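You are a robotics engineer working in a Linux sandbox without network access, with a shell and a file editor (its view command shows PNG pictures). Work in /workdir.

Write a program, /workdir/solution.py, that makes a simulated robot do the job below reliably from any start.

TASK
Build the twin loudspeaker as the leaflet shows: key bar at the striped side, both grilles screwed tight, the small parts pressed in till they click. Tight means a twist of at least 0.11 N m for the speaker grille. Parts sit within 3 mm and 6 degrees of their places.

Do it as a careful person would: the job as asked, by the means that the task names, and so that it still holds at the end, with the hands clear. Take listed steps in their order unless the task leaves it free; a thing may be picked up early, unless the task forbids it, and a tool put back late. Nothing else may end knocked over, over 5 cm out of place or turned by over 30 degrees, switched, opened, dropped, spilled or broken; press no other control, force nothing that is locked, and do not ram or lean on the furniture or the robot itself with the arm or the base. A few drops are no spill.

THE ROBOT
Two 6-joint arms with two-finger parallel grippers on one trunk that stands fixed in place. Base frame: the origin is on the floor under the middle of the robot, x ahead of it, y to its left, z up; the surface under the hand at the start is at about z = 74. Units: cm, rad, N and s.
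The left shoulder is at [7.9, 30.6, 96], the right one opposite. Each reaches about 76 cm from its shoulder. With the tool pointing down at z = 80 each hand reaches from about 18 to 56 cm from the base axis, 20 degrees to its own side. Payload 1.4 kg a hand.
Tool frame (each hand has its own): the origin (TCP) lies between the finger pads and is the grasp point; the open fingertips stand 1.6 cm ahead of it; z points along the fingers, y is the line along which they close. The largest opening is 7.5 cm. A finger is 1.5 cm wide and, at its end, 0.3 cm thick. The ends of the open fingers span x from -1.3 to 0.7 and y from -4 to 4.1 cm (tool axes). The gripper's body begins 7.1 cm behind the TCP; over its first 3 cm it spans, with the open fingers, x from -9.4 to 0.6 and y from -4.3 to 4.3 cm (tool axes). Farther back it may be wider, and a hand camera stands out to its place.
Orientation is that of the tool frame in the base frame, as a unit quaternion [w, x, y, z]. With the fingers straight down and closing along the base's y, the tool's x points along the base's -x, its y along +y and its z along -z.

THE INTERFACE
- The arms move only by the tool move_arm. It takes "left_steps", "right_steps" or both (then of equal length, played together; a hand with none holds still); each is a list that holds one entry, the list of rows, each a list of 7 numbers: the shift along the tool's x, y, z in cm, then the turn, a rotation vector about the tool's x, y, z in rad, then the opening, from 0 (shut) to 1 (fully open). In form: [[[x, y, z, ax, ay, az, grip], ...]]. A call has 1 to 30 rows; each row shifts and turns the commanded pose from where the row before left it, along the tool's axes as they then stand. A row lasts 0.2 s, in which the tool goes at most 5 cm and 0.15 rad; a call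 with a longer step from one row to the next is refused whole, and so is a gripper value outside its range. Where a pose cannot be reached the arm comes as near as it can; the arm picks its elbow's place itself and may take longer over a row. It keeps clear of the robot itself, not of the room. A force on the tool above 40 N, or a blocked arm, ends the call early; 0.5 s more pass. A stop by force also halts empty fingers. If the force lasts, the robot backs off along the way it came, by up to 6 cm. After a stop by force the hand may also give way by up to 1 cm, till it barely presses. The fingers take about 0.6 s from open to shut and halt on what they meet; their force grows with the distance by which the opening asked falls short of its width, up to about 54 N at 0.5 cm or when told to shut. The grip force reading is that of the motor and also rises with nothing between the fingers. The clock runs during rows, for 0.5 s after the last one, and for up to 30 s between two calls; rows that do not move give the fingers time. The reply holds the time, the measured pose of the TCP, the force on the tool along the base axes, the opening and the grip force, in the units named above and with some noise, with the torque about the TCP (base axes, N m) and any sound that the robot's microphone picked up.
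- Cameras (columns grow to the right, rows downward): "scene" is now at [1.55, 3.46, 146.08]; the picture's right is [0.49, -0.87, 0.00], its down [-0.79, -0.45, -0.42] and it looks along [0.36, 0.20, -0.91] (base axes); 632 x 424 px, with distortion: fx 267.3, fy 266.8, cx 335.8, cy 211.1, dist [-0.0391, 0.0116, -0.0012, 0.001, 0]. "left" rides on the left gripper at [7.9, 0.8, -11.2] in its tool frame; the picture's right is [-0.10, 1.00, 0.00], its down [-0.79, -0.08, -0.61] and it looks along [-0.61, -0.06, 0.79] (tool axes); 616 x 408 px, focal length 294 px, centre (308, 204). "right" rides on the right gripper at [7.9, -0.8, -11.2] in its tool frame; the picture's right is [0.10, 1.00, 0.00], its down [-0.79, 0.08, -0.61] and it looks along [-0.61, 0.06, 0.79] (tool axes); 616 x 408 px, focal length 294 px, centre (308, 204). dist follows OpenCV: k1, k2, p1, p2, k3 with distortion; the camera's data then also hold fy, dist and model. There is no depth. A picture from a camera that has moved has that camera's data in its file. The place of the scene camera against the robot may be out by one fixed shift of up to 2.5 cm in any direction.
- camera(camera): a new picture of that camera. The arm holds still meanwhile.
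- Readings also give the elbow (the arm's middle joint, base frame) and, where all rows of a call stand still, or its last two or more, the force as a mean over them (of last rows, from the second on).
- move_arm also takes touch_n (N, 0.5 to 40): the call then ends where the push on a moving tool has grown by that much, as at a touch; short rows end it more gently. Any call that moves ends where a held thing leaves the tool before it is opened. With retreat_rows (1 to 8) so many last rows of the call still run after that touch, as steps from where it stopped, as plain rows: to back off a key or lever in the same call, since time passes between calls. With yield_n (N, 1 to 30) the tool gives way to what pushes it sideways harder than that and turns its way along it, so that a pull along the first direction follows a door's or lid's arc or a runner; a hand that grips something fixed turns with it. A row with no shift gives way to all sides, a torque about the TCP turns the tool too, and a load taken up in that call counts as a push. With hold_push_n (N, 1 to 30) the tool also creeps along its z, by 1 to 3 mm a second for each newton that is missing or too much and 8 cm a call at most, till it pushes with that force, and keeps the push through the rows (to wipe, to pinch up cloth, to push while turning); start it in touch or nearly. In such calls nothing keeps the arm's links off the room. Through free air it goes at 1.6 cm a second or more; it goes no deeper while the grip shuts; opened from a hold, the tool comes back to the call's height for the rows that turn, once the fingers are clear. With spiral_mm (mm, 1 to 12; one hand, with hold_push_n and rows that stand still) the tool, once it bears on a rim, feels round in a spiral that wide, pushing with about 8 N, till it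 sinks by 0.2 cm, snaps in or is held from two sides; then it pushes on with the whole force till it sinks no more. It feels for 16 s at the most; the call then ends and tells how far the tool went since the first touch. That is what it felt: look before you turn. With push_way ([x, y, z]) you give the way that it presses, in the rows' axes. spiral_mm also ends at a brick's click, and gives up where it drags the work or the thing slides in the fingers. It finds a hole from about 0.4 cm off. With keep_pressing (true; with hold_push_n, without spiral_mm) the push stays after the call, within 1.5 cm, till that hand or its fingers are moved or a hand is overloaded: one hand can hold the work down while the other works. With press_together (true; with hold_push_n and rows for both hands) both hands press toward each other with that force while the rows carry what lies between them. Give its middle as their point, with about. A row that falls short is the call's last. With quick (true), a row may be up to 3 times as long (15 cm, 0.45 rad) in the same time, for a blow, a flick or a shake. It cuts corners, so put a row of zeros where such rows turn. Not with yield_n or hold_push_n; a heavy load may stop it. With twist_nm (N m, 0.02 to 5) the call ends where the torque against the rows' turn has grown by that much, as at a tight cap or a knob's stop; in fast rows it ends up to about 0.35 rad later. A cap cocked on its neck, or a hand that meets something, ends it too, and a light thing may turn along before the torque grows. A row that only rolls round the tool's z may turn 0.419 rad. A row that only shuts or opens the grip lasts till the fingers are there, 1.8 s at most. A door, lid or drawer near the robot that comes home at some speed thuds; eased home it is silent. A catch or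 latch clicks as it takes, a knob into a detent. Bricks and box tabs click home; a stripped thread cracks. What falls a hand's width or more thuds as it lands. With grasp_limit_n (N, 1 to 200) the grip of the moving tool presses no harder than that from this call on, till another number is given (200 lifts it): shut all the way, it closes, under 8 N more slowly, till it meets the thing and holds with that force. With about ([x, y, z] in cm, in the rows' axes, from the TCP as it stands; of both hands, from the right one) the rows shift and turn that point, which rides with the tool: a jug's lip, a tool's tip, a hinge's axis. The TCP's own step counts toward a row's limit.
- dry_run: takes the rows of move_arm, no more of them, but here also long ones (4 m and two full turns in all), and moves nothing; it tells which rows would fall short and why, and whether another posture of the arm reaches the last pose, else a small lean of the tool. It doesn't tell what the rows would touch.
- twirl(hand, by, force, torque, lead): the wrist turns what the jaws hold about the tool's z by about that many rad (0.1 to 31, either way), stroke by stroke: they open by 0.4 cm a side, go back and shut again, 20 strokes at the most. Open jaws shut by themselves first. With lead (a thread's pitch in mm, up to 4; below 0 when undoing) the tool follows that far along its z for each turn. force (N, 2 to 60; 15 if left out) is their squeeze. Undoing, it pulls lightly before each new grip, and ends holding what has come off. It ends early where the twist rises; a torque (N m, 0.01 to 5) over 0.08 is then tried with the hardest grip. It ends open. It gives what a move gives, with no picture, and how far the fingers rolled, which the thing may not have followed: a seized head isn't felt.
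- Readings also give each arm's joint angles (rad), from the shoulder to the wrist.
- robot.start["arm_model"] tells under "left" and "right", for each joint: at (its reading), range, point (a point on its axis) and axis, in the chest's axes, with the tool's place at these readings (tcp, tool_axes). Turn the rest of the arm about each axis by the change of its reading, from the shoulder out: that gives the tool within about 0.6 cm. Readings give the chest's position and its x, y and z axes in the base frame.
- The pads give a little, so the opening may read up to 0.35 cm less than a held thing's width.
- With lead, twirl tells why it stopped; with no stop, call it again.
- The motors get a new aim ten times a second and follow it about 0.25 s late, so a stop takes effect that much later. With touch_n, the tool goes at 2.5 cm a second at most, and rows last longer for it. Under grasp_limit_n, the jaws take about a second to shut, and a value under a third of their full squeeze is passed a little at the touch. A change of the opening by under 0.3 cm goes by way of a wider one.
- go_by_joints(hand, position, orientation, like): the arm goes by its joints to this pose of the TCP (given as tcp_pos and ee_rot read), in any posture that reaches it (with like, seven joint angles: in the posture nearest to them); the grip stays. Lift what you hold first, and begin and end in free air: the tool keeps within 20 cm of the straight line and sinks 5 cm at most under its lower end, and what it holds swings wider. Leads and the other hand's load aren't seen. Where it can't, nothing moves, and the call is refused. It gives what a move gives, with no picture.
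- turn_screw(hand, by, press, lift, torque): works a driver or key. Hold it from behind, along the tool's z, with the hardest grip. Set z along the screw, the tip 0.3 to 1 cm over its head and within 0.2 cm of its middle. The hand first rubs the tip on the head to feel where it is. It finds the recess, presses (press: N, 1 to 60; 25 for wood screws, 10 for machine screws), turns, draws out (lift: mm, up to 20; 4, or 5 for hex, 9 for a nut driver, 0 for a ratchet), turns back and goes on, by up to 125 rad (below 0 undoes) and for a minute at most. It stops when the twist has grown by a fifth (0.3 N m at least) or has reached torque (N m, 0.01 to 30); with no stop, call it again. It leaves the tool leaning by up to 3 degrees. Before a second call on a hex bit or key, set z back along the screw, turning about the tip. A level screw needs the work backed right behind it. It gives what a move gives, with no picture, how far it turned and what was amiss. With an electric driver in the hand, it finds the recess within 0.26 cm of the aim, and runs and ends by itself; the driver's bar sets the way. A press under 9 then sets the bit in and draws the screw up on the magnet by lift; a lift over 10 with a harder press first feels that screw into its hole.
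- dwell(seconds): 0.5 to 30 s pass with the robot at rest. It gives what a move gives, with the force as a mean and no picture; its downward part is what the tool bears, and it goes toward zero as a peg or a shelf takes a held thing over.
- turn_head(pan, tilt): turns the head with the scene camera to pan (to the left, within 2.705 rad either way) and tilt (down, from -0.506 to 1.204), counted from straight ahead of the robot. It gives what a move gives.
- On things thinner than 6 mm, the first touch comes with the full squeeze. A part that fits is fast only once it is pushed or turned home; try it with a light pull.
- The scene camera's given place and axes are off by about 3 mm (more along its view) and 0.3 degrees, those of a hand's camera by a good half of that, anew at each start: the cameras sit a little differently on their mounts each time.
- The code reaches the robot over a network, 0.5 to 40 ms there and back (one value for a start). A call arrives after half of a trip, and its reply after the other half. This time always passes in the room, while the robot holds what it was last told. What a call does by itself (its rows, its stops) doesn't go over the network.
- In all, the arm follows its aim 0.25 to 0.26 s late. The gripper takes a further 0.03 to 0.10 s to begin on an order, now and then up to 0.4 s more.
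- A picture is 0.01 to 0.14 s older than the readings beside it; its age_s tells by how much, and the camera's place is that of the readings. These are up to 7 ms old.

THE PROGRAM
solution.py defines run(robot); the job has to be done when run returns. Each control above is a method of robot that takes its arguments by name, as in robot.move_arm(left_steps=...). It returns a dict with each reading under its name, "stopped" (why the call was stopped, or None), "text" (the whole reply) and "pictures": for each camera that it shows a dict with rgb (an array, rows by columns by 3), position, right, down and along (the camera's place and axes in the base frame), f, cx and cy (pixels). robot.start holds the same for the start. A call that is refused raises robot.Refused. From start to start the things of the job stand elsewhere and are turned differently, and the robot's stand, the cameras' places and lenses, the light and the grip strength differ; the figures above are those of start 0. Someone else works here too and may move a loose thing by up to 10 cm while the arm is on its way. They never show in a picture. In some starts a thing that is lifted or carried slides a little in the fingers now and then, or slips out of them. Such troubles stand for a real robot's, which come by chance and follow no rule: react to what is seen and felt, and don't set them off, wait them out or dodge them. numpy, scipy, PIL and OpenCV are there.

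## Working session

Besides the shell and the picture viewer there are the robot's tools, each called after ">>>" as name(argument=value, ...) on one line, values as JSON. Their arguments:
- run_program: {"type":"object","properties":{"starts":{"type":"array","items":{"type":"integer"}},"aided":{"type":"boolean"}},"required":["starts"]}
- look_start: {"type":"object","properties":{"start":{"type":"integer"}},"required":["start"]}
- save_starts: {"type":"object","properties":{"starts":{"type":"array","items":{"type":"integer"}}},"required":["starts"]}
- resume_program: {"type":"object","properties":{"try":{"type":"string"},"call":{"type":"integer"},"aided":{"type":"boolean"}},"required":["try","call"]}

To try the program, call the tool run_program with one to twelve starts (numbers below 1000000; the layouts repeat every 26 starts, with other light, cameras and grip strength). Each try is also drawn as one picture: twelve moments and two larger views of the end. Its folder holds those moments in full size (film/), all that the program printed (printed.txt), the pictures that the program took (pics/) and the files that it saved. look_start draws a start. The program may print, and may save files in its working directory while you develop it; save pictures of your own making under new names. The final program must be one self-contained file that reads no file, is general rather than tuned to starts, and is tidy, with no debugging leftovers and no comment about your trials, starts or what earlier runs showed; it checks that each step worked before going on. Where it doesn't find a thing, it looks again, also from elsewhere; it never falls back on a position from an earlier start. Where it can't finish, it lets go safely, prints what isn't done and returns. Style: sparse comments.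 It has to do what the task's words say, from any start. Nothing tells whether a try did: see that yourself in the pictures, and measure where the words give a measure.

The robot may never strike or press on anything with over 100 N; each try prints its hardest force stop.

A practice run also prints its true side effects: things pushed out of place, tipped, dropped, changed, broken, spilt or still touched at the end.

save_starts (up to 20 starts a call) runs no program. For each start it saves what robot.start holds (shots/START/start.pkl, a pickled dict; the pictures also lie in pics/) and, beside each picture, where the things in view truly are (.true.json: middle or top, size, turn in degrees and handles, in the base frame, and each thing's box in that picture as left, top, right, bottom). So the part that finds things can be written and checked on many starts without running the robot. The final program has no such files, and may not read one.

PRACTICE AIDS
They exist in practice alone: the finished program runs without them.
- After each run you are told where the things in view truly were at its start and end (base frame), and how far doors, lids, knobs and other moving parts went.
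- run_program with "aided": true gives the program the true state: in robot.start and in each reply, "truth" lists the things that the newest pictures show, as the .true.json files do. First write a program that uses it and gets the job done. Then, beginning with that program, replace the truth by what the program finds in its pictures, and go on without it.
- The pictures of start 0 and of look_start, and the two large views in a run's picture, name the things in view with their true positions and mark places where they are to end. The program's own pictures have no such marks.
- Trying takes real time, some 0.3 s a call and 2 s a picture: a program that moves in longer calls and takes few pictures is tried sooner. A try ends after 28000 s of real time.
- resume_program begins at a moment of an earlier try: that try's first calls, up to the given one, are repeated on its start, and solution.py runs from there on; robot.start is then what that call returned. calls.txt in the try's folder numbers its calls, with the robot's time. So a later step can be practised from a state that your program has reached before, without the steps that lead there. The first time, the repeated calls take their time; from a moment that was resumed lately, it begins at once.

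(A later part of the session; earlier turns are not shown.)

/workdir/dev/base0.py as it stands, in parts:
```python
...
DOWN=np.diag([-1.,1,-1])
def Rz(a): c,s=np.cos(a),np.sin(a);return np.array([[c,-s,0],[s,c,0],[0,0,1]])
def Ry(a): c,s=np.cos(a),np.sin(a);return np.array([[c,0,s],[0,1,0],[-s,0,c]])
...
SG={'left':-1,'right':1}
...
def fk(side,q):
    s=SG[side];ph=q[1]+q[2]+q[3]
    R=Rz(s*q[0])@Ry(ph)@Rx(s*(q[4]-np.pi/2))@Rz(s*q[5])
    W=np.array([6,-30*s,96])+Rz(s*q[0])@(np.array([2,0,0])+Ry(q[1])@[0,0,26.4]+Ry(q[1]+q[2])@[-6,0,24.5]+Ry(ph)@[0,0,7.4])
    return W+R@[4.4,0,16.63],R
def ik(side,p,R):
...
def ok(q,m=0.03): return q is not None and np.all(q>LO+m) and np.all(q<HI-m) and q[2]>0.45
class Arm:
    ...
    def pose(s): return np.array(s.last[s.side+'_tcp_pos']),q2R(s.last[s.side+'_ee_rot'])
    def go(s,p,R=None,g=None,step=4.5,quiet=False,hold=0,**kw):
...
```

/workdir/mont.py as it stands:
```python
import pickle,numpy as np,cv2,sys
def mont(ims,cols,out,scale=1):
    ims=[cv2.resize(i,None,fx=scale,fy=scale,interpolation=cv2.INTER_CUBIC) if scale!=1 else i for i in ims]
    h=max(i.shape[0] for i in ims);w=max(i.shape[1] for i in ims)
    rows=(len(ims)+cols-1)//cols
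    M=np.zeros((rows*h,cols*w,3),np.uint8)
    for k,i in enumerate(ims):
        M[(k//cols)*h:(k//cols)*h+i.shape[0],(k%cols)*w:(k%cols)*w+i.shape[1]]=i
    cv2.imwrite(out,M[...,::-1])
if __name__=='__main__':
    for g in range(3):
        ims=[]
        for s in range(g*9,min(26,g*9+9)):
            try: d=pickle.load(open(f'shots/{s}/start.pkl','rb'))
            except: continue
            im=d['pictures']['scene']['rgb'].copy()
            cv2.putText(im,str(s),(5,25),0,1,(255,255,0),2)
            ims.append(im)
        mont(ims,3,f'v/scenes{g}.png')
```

View /workdir/v/a.png

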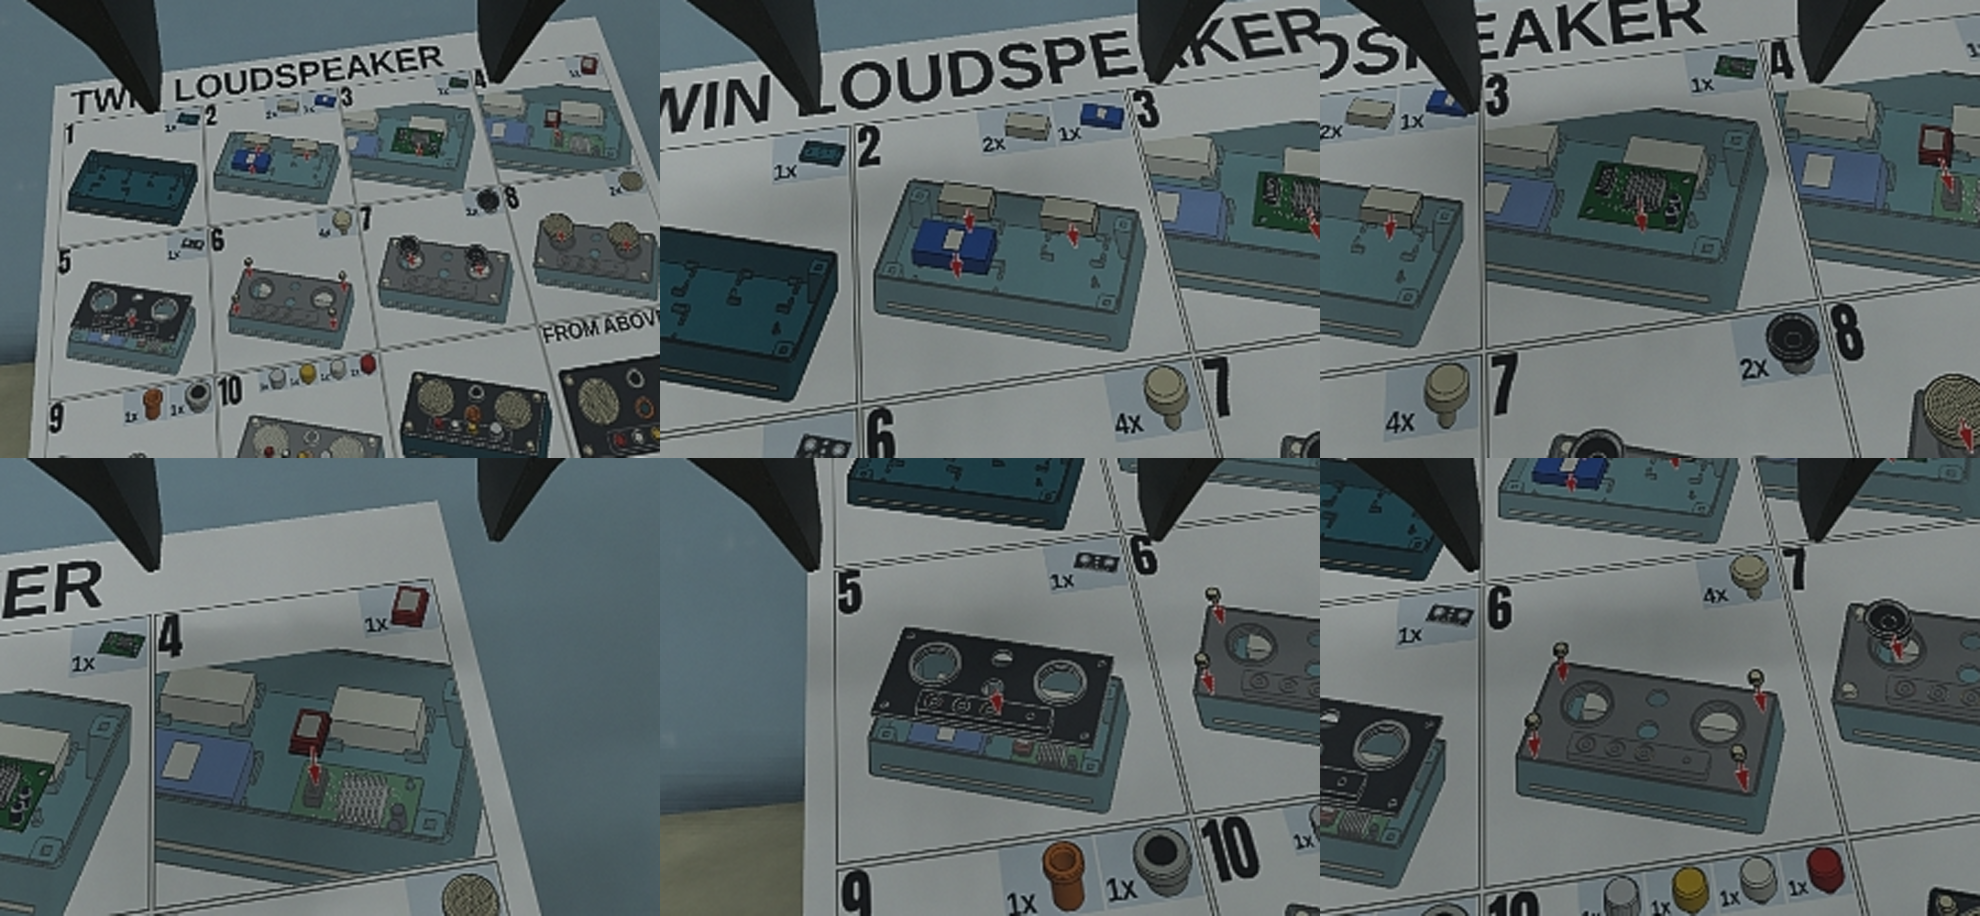

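View /workdir/v/b.png

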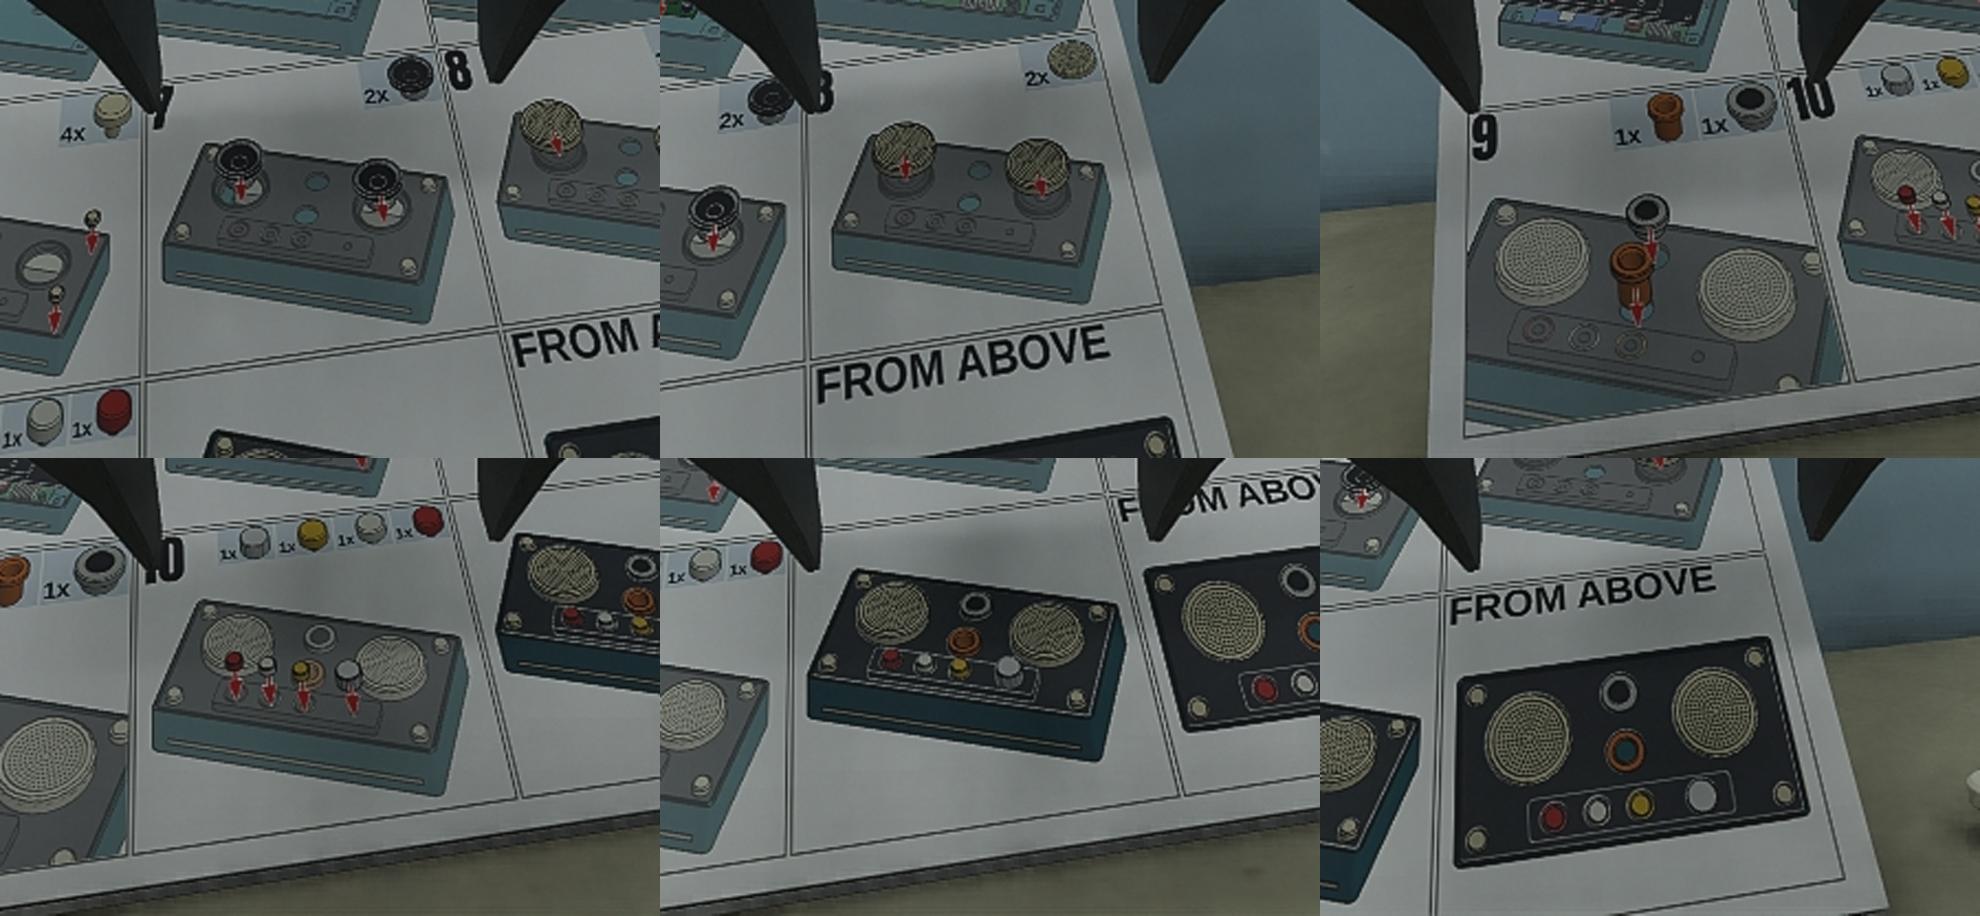

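```bash
cd /workdir; cat >> dev/base0.py <<'E'
def rows_from(poses,p0,R0,g):
    rows=[]
    for p,R in poses:
        rows.append([*map(float,R0.T@(p-p0)),*map(float,Rot.from_matrix(R0.T@R).as_rotvec()),g]);p0,R0=p,R
    return rows
def goj(s,p,R,hold=0):
    q0=ik(s.side,s.p,s.R);q1=ik(s.side,np.array(p,float),R)
    n=1
    while True:
        ps=[fk(s.side,q0+(q1-q0)*(i+1)/n) for i in range(n)]
        rows=np.array(rows_from(ps,s.p,s.R,s.g))
        if np.linalg.norm(rows[:,:3],axis=1).max()<4.8 and np.linalg.norm(rows[:,3:6],axis=1).max()<0.145: break
        n+=1
    rows=rows.tolist()+[[0,0,0,0,0,0,s.g]]*hold
    for i in range(0,len(rows),30):
        s.last=s.r.move_arm(**{s.side+'_steps':[rows[i:i+30]]})
        if 'out of reach' in s.last['text'] or s.last['stopped']: print(s.last['text']);s.p,s.R=s.pose();return
    s.p,s.R=ps[-1]
Arm.goj=goj
CAMP={'left':np.array([7.9,.75,-11.2]),'right':np.array([7.9,-.75,-11.2])}
def camR(side):
    s=SG[side];a=np.array([-.609,.06*s,.791]);r=np.array([.097*s,.995,0]);a/=np.linalg.norm(a);r-=a*(a@r);r/=np.linalg.norm(r)
    return np.stack([r,np.cross(a,r),a],1)
def lookpose(side,P,az,pitch,h,px=(308,100)):
    R=Rz(az)@Ry(-pitch)@DOWN
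    d=R@camR(side)@[(px[0]-308)/293.7,(px[1]-204)/293.7,1]
    cz=h-(-R@CAMP[side])[2]
    C=np.array(P)-d*(P[2]-cz)/d[2]
    return C-R@CAMP[side],R
E
cat dev/base0.py > solution.py; cat >> solution.py <<'E'
def run(robot):
    A={s:Arm(robot,s) for s in SG}
    out=[]
    def view(name,side,P,daz,pitch,h,px=(308,100)):
        a=A[side];az=np.arctan2(P[1]+30*SG[side],P[0]-6)+daz
        p,R=lookpose(side,np.array(P,float),az,pitch,h,px)
        if not ok(ik(side,p,R)): print('no',name,daz,pitch,ik(side,p,R));return
        if a.p[2]<88: a.go(a.p+[0,0,88-a.p[2]],quiet=True)
        up=p.copy();up[2]=max(p[2],88)
        if not ok(ik(side,up,R)): print('no up',name);return
        a.goj(up,R);a.go(p,quiet=True,hold=1)
        r=robot.camera(camera=side);out.append((name,side,r))
    for name,P in (('driver',(23.2,-14,75.5)),('radio',(35.6,-8.2,74.7)),('rivet',(39.2,-17.8,75)),('tweeter',(30.5,-4.5,75)),('grille',(21.4,-1.1,74.6)),('knob',(29.6,7,75)),('red',(33.6,11.8,74.8)),('tube',(61.5,2.6,75.7)),('driver2',(57.3,17.3,75.5))):
        view(name,'right',P,0,0.7,80,(308,140));view(name,'right',P,0,0.0,80.5);view(name,'right',P,0,-0.35,82,(308,100))
        if name=='radio':
            view(name,'right',P,1,0.6,80,(308,140));view(name,'right',P,-1,0.6,80,(308,140))
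    A['right'].go(A['right'].p+[0,0,8]);A['right'].goj([25,-30,95],DOWN)
    for name,P in (('battery',(52.7,60.6,75)),('pad',(45.1,79.4,75)),('amp',(21.5,78.9,74.7))):
        view(name,'left',P,0,0.7,80,(308,140));view(name,'left',P,0,0.0,80.5);view(name,'left',P,0,-0.35,82,(308,100))
        if name=='amp': view(name,'left',P,-0.9,0.6,80,(308,140));view(name,'left',P,0.9,0.6,80,(308,140))
    for name,P,h in (('baffle',(37,60.2,75),82),('case',(40.6,34,77),85)):
        for daz,pitch,dh in ((0,-.3,6),(0,0,4),(0,.5,0),(-.8,-.3,2),(.8,-.3,2),(1.5,0,2),(-1.5,0,2),(1.8,-.3,0),(-1.8,-.3,0),(0,-.3,0)):
            view(name,'left',P,daz,pitch,h+dh,(308,90))
    pickle.dump(out,open('out.pkl','wb'))
E
```

```text
(no output)
```

>>> run_program(starts=[0], aided=true)

```text
start 0: the program ran to its end; ended at 152 s after 135 calls; force stops 0; side effects: none; picture: runs/006_start0/film.png
truly, at the start (base frame, cm): speaker case middle [40.6, 34.0, 76.5], turned -96.0 degrees; battery pack middle [52.7, 60.6, 74.9], turned -41.0 degrees; damping pad middle [45.1, 79.4, 75.0], turned 91.0 degrees; damping pad middle [23.9, 61.8, 75.0], turned 82.0 degrees; baffle plate middle [37.0, 60.2, 74.7], turned -93.0 degrees; speaker driver middle [23.2, -14.0, 75.5], turned 56.0 degrees; speaker driver middle [57.3, 17.3, 75.5], turned 113.0 degrees; radio module middle [35.6, -8.2, 74.7], turned -161.0 degrees; push rivet middle [39.2, -17.8, 75.0], turned -170.0 degrees; push rivet middle [44.7, -19.2, 75.0], turned -59.0 degrees; push rivet middle [54.2, 38.9, 75.0], turned -178.0 degrees; speaker grille middle [24.8, 15.2, 74.6], turned 76.0 degrees; speaker grille middle [21.4, -1.1, 74.6], turned 123.0 degrees; tweeter middle [30.5, -4.5, 75.1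], turned -110.0 degrees; bass tube middle [61.5, 2.6, 75.7], turned 39.0 degrees; red button middle [33.6, 11.8, 74.8], turned -48.0 degrees
truly, at the end (base frame, cm): speaker case middle [40.6, 34.0, 76.5], turned -96.0 degrees; amplifier board middle [21.5, 78.9, 74.7], turned 142.0 degrees; damping pad middle [23.9, 61.8, 75.0], turned 82.0 degrees; baffle plate middle [37.0, 60.2, 74.7], turned -93.0 degrees; speaker driver middle [23.2, -14.0, 75.5], turned 56.0 degrees; speaker driver middle [57.3, 17.3, 75.5], turned 113.0 degrees; radio module middle [35.6, -8.2, 74.7], turned -161.0 degrees; push rivet middle [39.2, -17.8, 75.0], turned -170.0 degrees; push rivet middle [44.7, -19.2, 75.0], turned -59.0 degrees; push rivet middle [65.5, 17.8, 75.0], turned 109.0 degrees; speaker grille middle [24.8, 15.2, 74.6], turned 76.0 degrees; speaker grille middle [21.4, -1.1, 74.6], turned 123.0 degrees; tweeter middle [30.5, -4.5, 75.1], turned -110.0 degrees; bass tube middle [61.5, 2.6, 75.7], turned 39.0 degrees; red button middle [33.6, 11.8, 74.8], turned -48.0 degrees; white button middle [55.0, -2.7, 74.8], turned -144.0 degrees
no driver 0 0.7 [ 0.74 -0.49  3.1  -0.17  1.57 -0.  ]
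no radio 0 -0.35 None
no rivet 0 -0.35 [0.35 1.23 0.66 1.61 1.57 0.  ]
right to [26.92 -8.39 80.  ] err [0.11 0.07 3.62] [ 0.55 -0.5  -0.72] None F [2.0, 0.4, 0.9] dq [ 0.15 -9.46 -2.96 11.76  0.48  0.62] ["right hand out of reach, approached as far as the arm can: row 2 (row 2: the arm would meet the robot's body; short by 3.4 cm and 0.0 rad)"]
no tweeter 0 -0.35 [0.81 1.22 0.66 1.61 1.57 0.  ]
right to [18.64 -6.61 80.  ] err [0.12 0.35 8.13] [ 0.55 -0.39 -0.64] None F [-0.6, -0.6, 3.1] dq [  0.5  -19.54 -10.99  29.87   0.82   0.87] ["right hand out of reach, approached as far as the arm can: row 2 (row 2: the arm would meet the robot's body; short by 4.2 cm and 0.0 rad)"]
no up grille
no up knob
no knob 0 -0.35 None
no red 0 0.0 None
no red 0 -0.35 None
no tube 0 0.0 None
no tube 0 -0.35 None
no driver2 0 0.7 None
no driver2 0 0.0 None
no driver2 0 -0.35 None
right to [58.28  0.66 88.  ] err [0.44 0.46 9.7 ] [ 1.65 -2.25 -0.04] None F [-5.0, -3.0, 0.3] dq [  0.1    2.66 -25.89  20.33   0.04   0.21] []
no battery 0 0.0 None
no battery 0 -0.35 None
no pad 0 0.0 None
no pad 0 -0.35 None
no amp 0 0.0 None
no amp 0 -0.35 None
no baffle 0 -0.3 None
no baffle -0.8 -0.3 None
no baffle 0.8 -0.3 None
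no baffle 0 -0.3 None
no case 0 -0.3 [-0.12  1.17  0.38  1.89  1.57 -0.  ]
no case 0 -0.3 [-0.11  1.09  0.77  1.57  1.57  0.  ]
```

```bash
cd /workdir; python3 - <<'E'
import pickle,numpy as np,cv2
from mont import mont
o=pickle.load(open('runs/006_start0/out.pkl','rb'))
ims=[]
for i,(n,s,r) in enumerate(o):
    im=r['pictures'][s]['rgb'][::-1,::-1].copy()
    im=(255*(im/255.)**0.75).astype(np.uint8)
    if n not in('baffle','case'): im=cv2.resize(im[190:390,200:420],None,fx=2,fy=2,interpolation=cv2.INTER_CUBIC)
    cv2.putText(im,f'{i} {n}',(5,20),0,.7,(255,255,0),2);ims.append((n,im))
a=[i for n,i in ims if n not in('baffle','case')]
mont(a[:12],4,'v/a.png');mont(a[12:],4,'v/b.png')
mont([i for n,i in ims if n=='baffle'],3,'v/c.png');mont([i for n,i in ims if n=='case'],3,'v/d.png')
E
```

```text
(no output)
```

View /workdir/v/a.png

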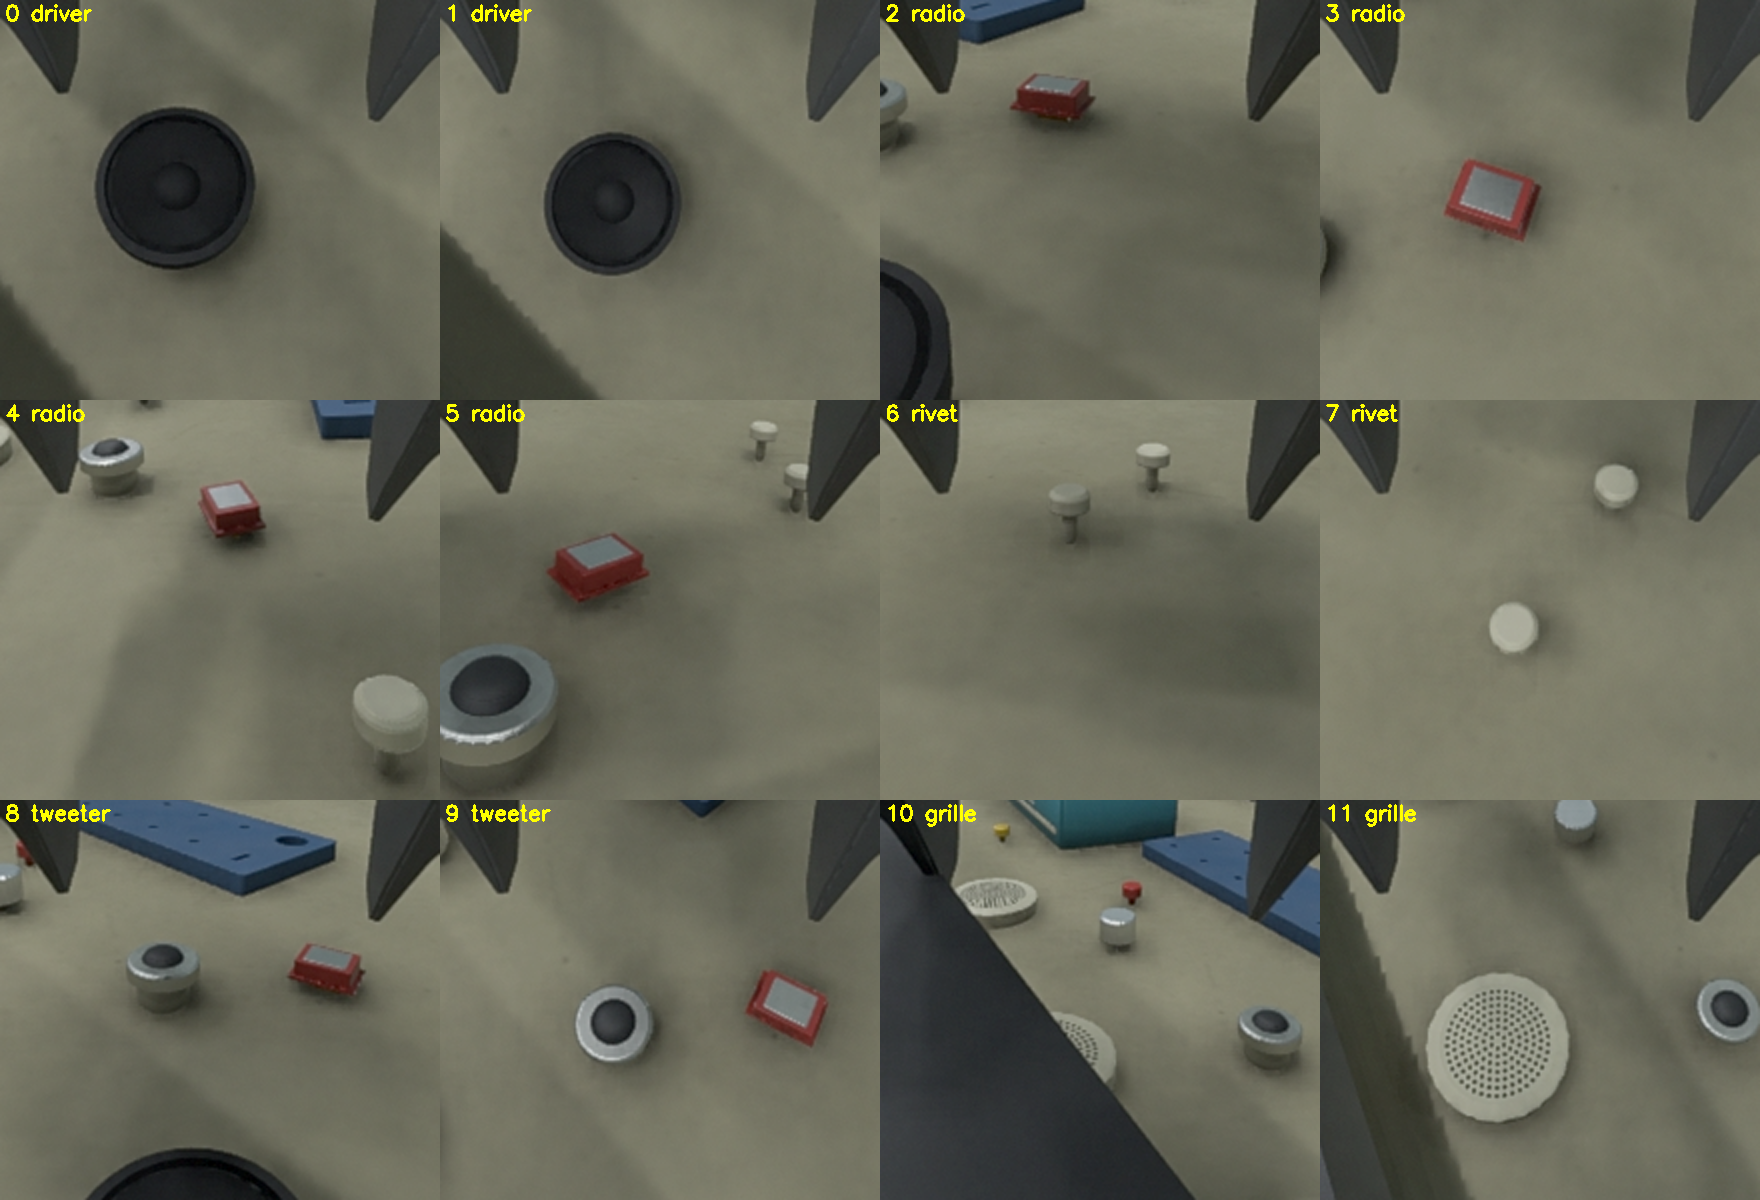

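View /workdir/v/b.png

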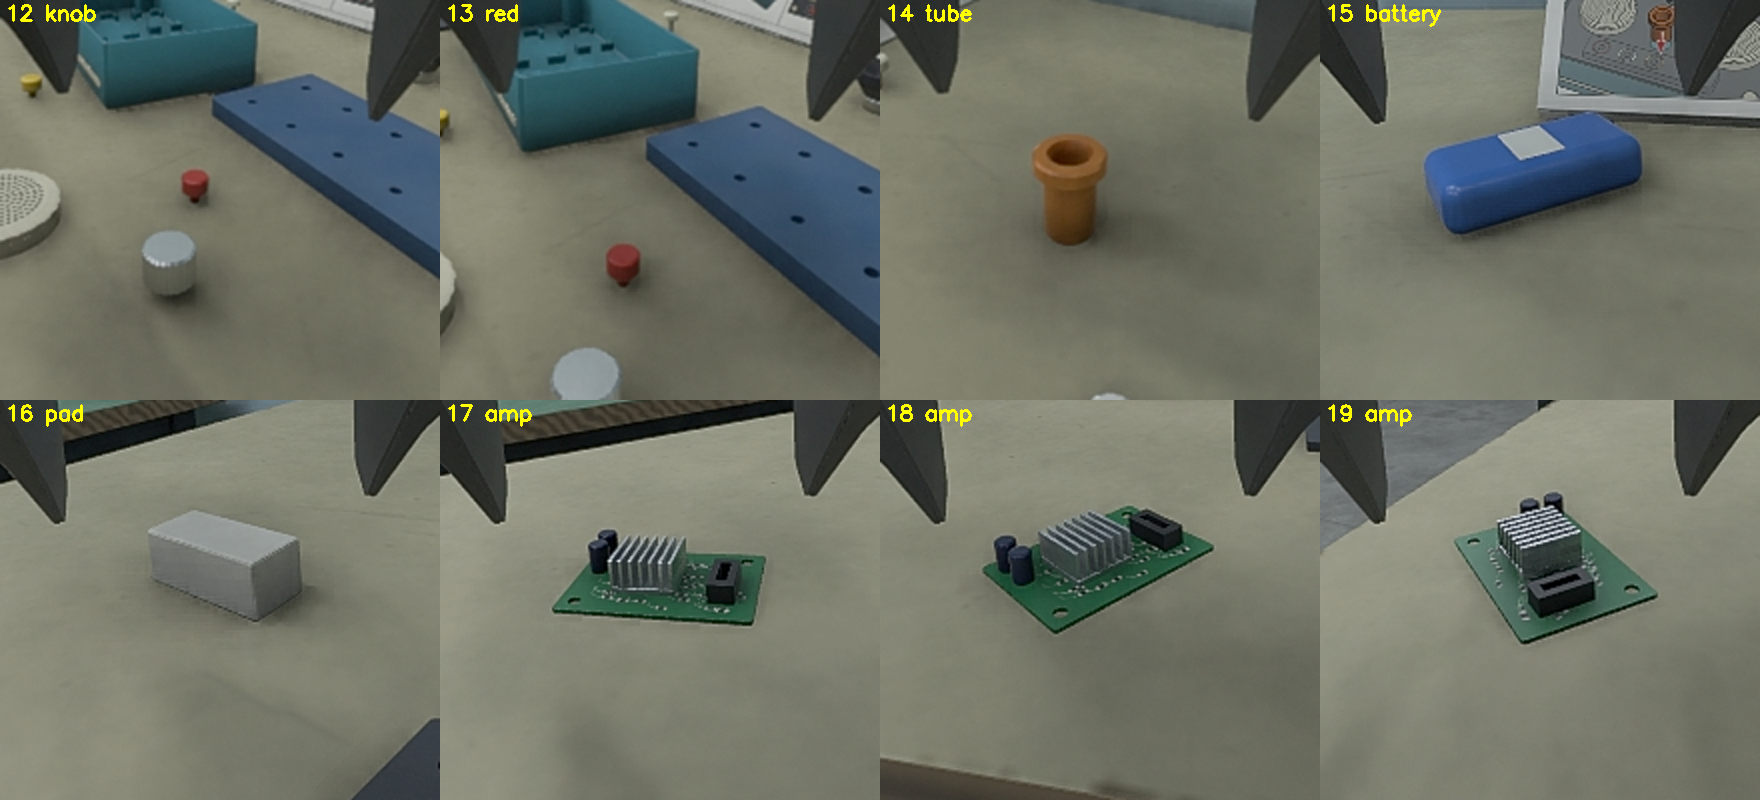

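View /workdir/v/c.png

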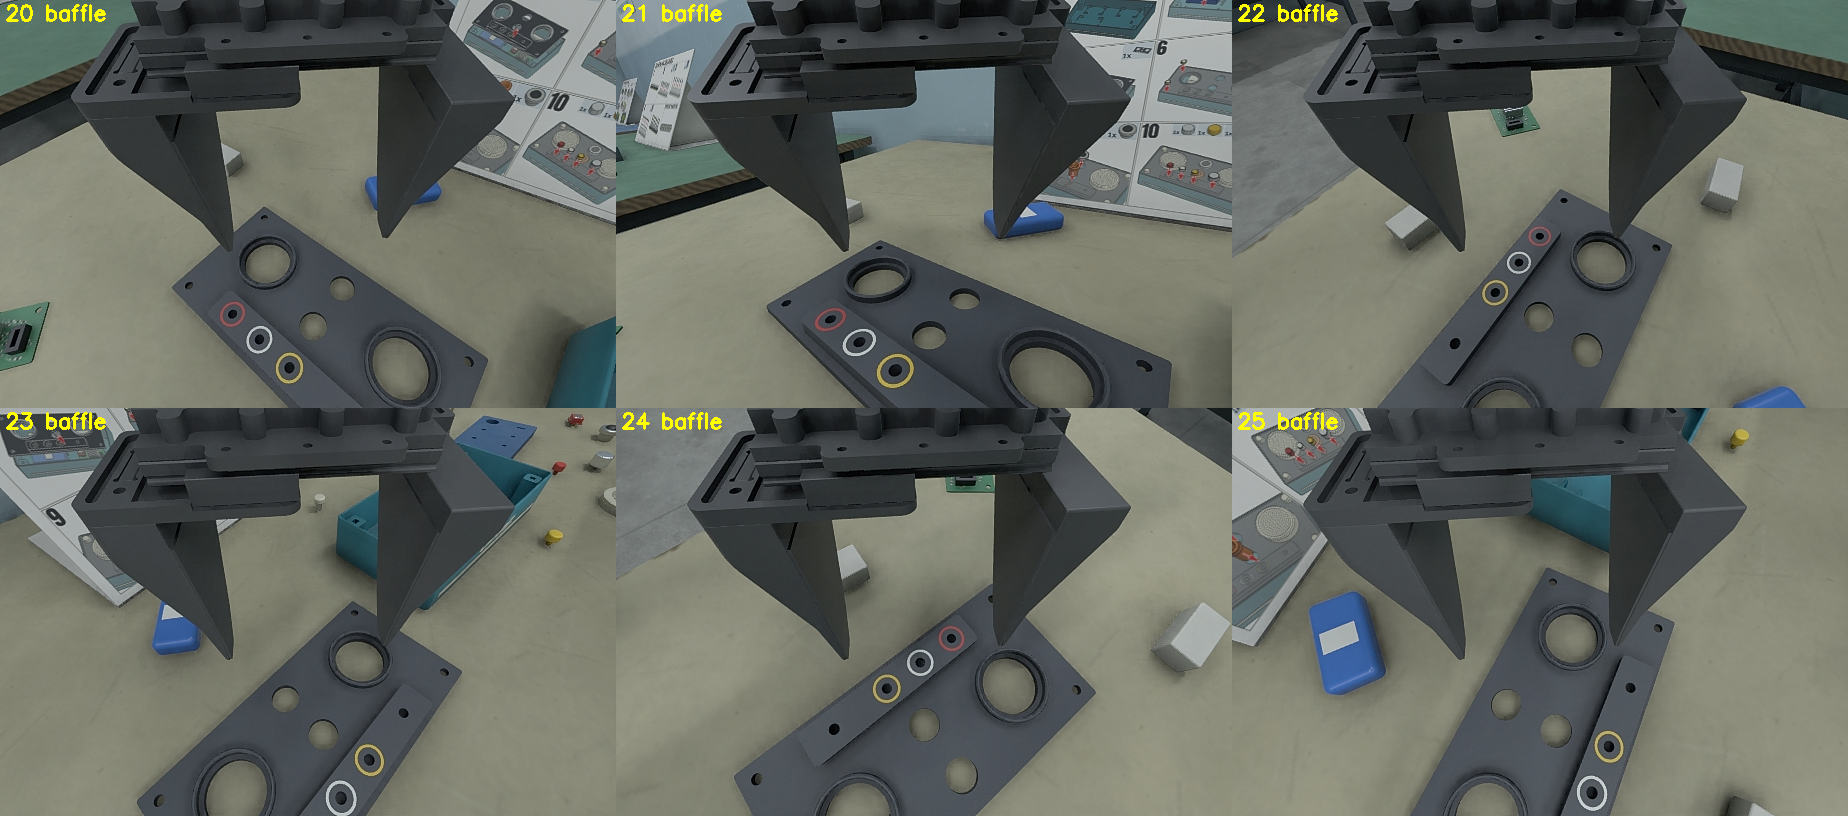

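View /workdir/v/d.png

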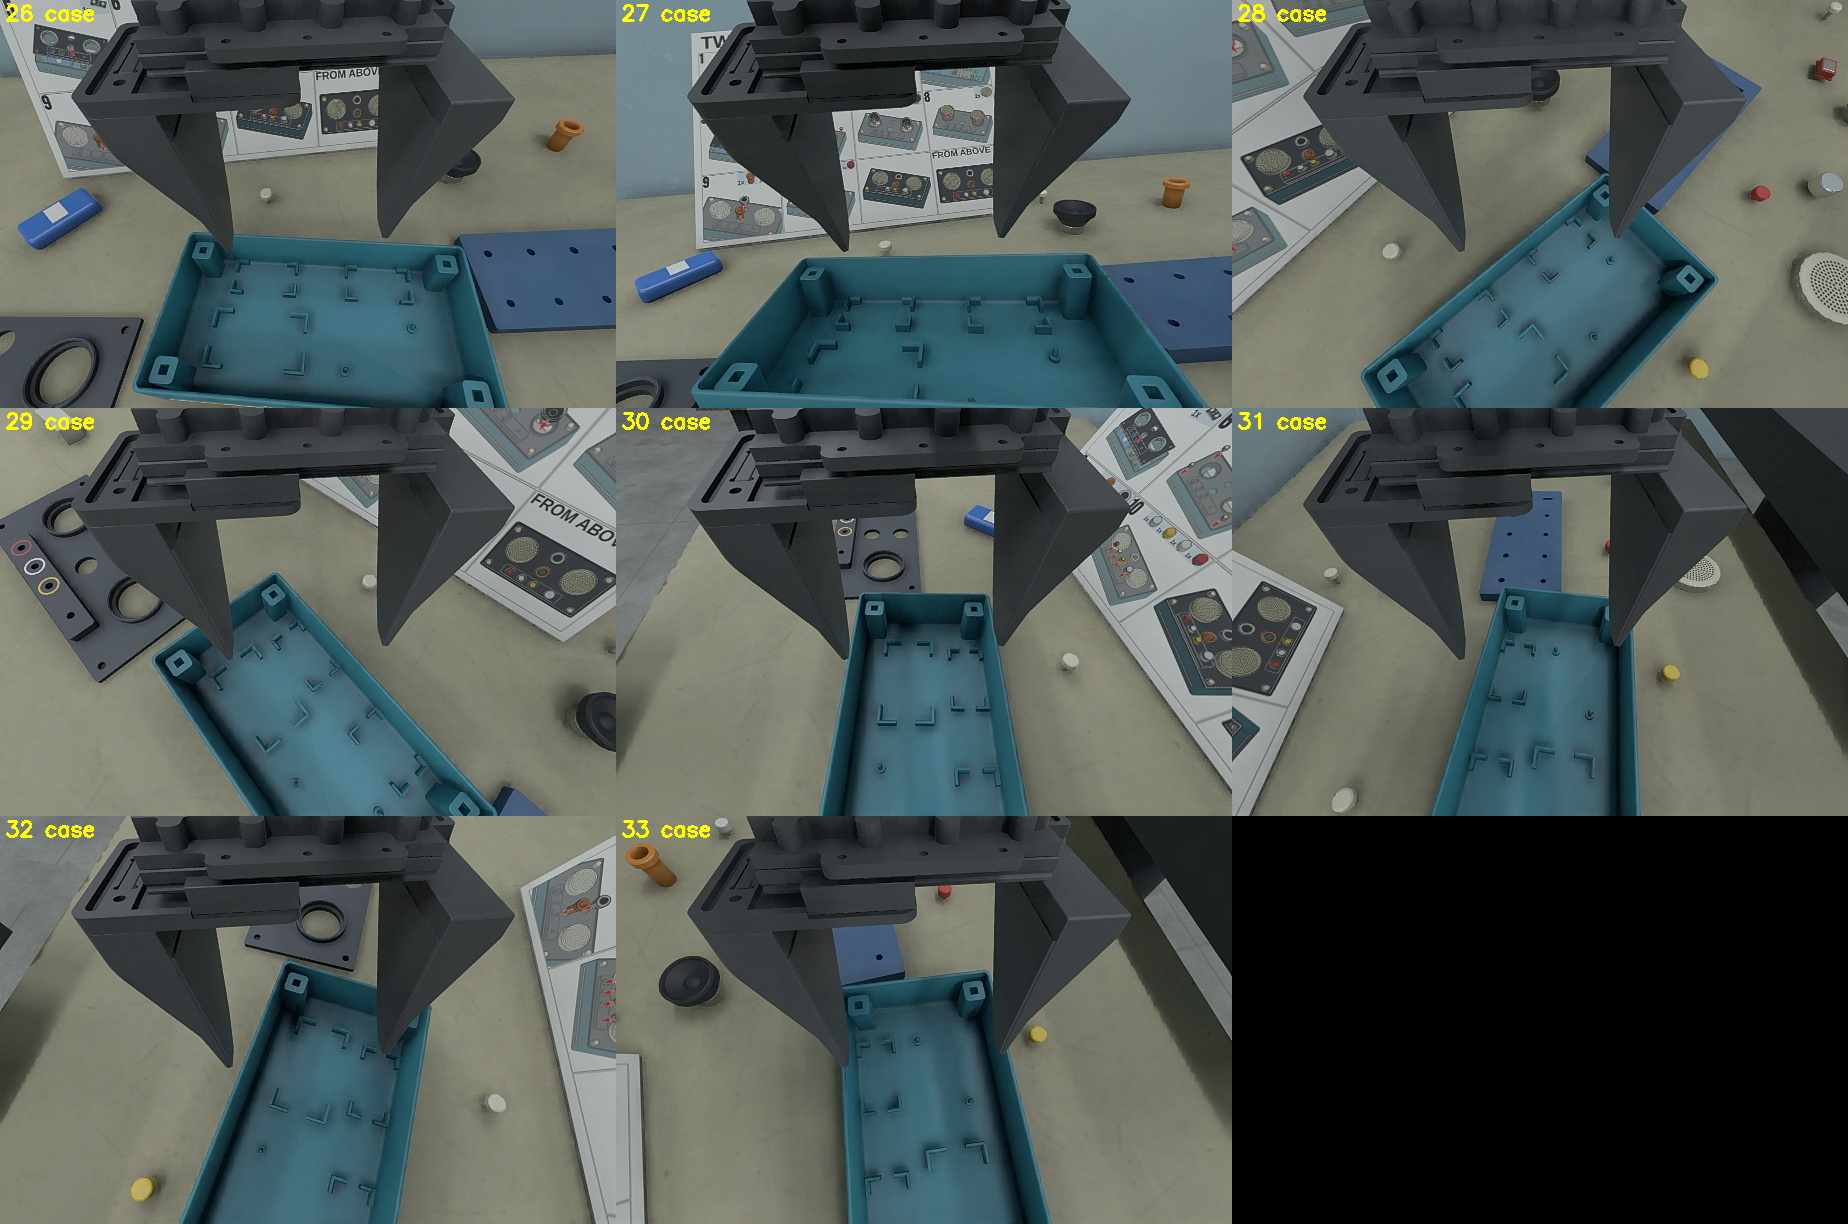

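```bash
cd /workdir; cat dev/base0.py > solution.py; cat >> solution.py <<'E'
def run(robot):
    A={s:Arm(robot,s) for s in SG};R=A['right'];L=A['left']
    out=[];log=[]
    L.goj([30,45,100],DOWN)
    R.goj([36,-6,86],Rz(0.6)@DOWN)
    q0=ik('right',R.p,R.R)
    def step(d,hold=0):
        q=q0+np.radians(d);p,Rr=fk('right',q)
        R.go(p,Rr,quiet=True,hold=hold);log.append((np.degrees(q-q0),np.degrees(R.q()-q0),R.last))
    for d in list(np.arange(0,2.6,.2))+list(np.arange(2.4,-2.6,-.2))+list(np.arange(-2.4,0.1,.4)): step(np.ones(6)*d)
    for d in (3,0,-3,0,2,0,-2,0): 
        step(np.ones(6)*d);step(np.ones(6)*d,3)
    for c,m,r in log: print(c[0].round(1),m,r['right_force'])
    # finger pictures
    R.goj([36,-26,95],Rz(0)@Ry(-.9)@DOWN)
    L.goj([36,26,95],Rz(0)@Ry(-.9)@DOWN)
    for g in (1,.75,.5,.25,0):
        for s in SG:
            A[s].go(A[s].p,g=g,quiet=True,hold=3);out.append(('finger',s,robot.camera(camera=s)))
    R.go(R.p,g=.4,hold=2)
    L.go(L.p,g=1,hold=2)
    for az,p in ((0,[34,-4,92]),(0.78,[34,-4,92]),(1.57,[34,-4,92]),(-1.2,[34,-8,92])):
        R.goj(p,Rz(az)@DOWN)
        L.goj([33,14,102],Rz(-1.57)@Ry(-.6)@DOWN)
        out.append(('side','left',robot.camera(camera='left')))
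        out.append(('side','scene',robot.camera(camera='scene')))
    pickle.dump((out,log),open('out.pkl','wb'))
E
```

```text
(no output)
```

>>> run_program(starts=[19])

```text
start 19: the program ran to its end; ended at 91 s after 103 calls; force stops 0; side effects: none; picture: runs/007_start19/film.png
truly, at the start (base frame, cm): speaker case middle [53.0, 10.0, 76.5], turned -90.0 degrees; battery pack middle [67.3, 16.3, 74.9], turned -103.0 degrees; amplifier board middle [58.8, 30.2, 74.7], turned 57.0 degrees; damping pad middle [38.1, 45.8, 75.0], turned 102.0 degrees; damping pad middle [48.5, 41.2, 75.0], turned -7.0 degrees; baffle plate middle [57.5, 54.7, 74.7], turned -179.0 degrees; speaker driver middle [73.8, -26.7, 75.5], turned 80.0 degrees; speaker driver middle [32.3, -42.1, 75.5], turned 174.0 degrees; radio module middle [31.2, 7.0, 74.7], turned 44.0 degrees; push rivet middle [31.8, -9.3, 75.0], turned -173.0 degrees; push rivet middle [41.3, -3.5, 75.0], turned -72.0 degrees; push rivet middle [37.0, 4.7, 75.0], turned 133.0 degrees; push rivet middle [40.5, 9.9, 75.0], turned 169.0 degrees; speaker grille middle [31.4, -25.1, 74.6], turned -124.0 degrees; speaker grille middle [58.8, -32.2, 74.6], turned 134.0 degrees; tweeter middle [57.4, -41.4, 75.1], turned -40.0 degrees
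truly, at the end (base frame, cm): speaker case middle [53.0, 10.0, 76.5], turned -90.0 degrees; battery pack middle [67.3, 16.3, 74.9], turned -103.0 degrees; damping pad middle [38.1, 45.8, 75.0], turned 102.0 degrees; damping pad middle [48.5, 41.2, 75.0], turned -7.0 degrees; baffle plate middle [57.5, 54.7, 74.7], turned -179.0 degrees; speaker driver middle [73.8, -26.7, 75.5], turned 80.0 degrees; speaker driver middle [32.3, -42.1, 75.5], turned 174.0 degrees; radio module middle [31.2, 7.0, 74.7], turned 44.0 degrees; push rivet middle [31.8, -9.3, 75.0], turned -173.0 degrees; push rivet middle [41.3, -3.5, 75.0], turned -72.0 degrees; push rivet middle [37.0, 4.7, 75.0], turned 133.0 degrees; speaker grille middle [31.4, -25.1, 74.6], turned -124.0 degrees; speaker grille middle [58.8, -32.2, 74.6], turned 134.0 degrees; tweeter middle [57.4, -41.4, 75.1], turned -40.0 degrees; bass tube middle [32.3, -4.8, 75.7], turned 71.0 degrees; white button middle [31.4, -14.4, 74.8], turned -65.0 degrees
.1, -0.9]
0.4 [0.68 0.89 0.94 0.25 0.93 0.68] [1.9, 0.8, -1.0]
0.2 [0.28 1.01 0.54 0.42 0.41 0.45] [-1.6, -0.4, -1.9]
0.0 [0.17 0.84 0.25 0.14 0.3  0.45] [-2.0, -1.2, -0.8]
-0.2 [-0.    0.49  0.25 -0.26  0.18 -0.06] [1.2, 1.7, -1.8]
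-0.4 [-0.12  0.21  0.02 -0.44  0.13 -0.06] [1.1, 1.7, -0.5]
-0.6 [-0.35  0.03 -0.09 -0.55  0.01 -0.12] [1.2, 0.8, -2.2]
-0.8 [-0.75 -0.2  -0.66 -0.66 -0.62 -0.63] [2.3, 2.1, -1.6]
-1.0 [-0.81 -0.48 -0.66 -1.07 -0.68 -0.75] [4.1, 3.9, -1.2]
-1.2 [-1.04 -0.88 -0.78 -1.58 -0.79 -0.75] [4.5, 4.2, -0.5]
-1.4 [-1.09 -0.77 -0.84 -1.58 -0.91 -1.15] [-4.2, -2.6, -2.4]
-1.6 [-1.32 -1.   -1.18 -1.75 -1.08 -1.26] [0.8, 0.9, -1.2]
-1.8 [-1.61 -1.   -1.64 -1.58 -1.59 -1.55] [-1.3, 0.2, -1.5]
-2.0 [-1.84 -1.17 -1.75 -1.75 -1.88 -1.67] [-1.9, -1.3, -1.7]
-2.2 [-2.12 -1.46 -2.15 -1.98 -2.11 -2.24] [6.9, 5.0, -0.1]
-2.4 [-2.12 -1.46 -2.15 -1.98 -2.11 -2.24] [0.0, 1.0, -2.3]
-2.4 [-2.12 -1.46 -2.15 -2.04 -2.11 -2.24] [-0.1, 1.4, -2.3]
-2.0 [-2.01 -1.57 -2.04 -2.15 -2.11 -2.24] [5.0, 2.6, 0.3]
-1.6 [-1.84 -1.57 -1.87 -1.47 -1.82 -1.84] [3.8, 4.0, 0.9]
-1.2 [-1.32 -1.57 -1.35 -1.24 -1.42 -1.67] [-3.7, -3.2, -0.4]
-0.8 [-1.04 -1.46 -1.06 -0.95 -1.08 -1.44] [-0.9, 0.4, 0.4]
-0.4 [-0.63 -1.17 -0.43 -0.66 -0.62 -0.86] [2.2, 2.4, 0.8]
0.0 [-0.   -0.71 -0.15 -0.03  0.01 -0.46] [1.3, 0.9, 2.3]
3.0 [2.8  2.1  3.23 2.37 2.82 2.57] [-3.3, -4.5, 1.0]
3.0 [2.8  2.21 3.23 2.54 2.82 2.57] [-1.1, -1.1, 1.2]
0.0 [ 0.05  0.84  0.31  0.02  0.3  -0.12] [3.8, 2.8, -0.9]
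0.0 [-0.    0.72  0.31  0.02  0.3  -0.12] [0.9, 0.2, -1.4]
-3.0 [-2.93 -2.26 -2.78 -2.73 -2.62 -2.93] [-5.1, -2.0, -2.3]
-3.0 [-2.93 -2.26 -2.78 -2.73 -2.62 -3.04] [-1.8, 0.0, -1.7]
0.0 [-0.23 -0.71 -0.15  0.02 -0.22 -0.35] [2.6, 1.9, 1.9]
0.0 [-0.23 -0.71 -0.15  0.02 -0.22 -0.35] [-0.9, -0.1, 0.4]
2.0 [1.77 1.41 1.51 1.97 1.79 1.49] [0.1, -0.9, 1.3]
2.0 [1.77 1.41 1.63 1.97 1.67 1.49] [-0.1, 0.4, 1.7]
0.0 [0.05 0.89 0.31 0.37 0.18 0.17] [2.8, 2.7, 0.0]
0.0 [0.05 0.89 0.31 0.37 0.18 0.17] [0.0, 0.9, -1.5]
-2.0 [-1.84 -1.28 -2.04 -1.75 -1.71 -1.72] [6.3, 5.7, -0.2]
-2.0 [-1.84 -1.28 -2.04 -2.04 -1.71 -1.72] [2.7, 2.5, 0.1]
0.0 [-0.23 -0.88 -0.43  0.02 -0.1  -0.46] [0.7, 0.0, 2.1]
0.0 [-0.23 -0.88 -0.43  0.02 -0.22 -0.46] [0.0, -0.3, 0.9]
right to [ 36. -26.  95.] err [-0.02  0.03 -0.05] [-0.15  0.13  0.31] None F [2.1, 0.5, 1.1] dq [ 0.04  0.11 -0.    0.1  -0.19 -0.32] []
left to [36. 26. 95.] err [-0.06 -0.04 -0.03] [-0.11  0.38 -0.31] None F [2.5, 0.9, 1.6] dq [-0.07  0.11 -0.23  0.45 -0.24  0.03] []
```

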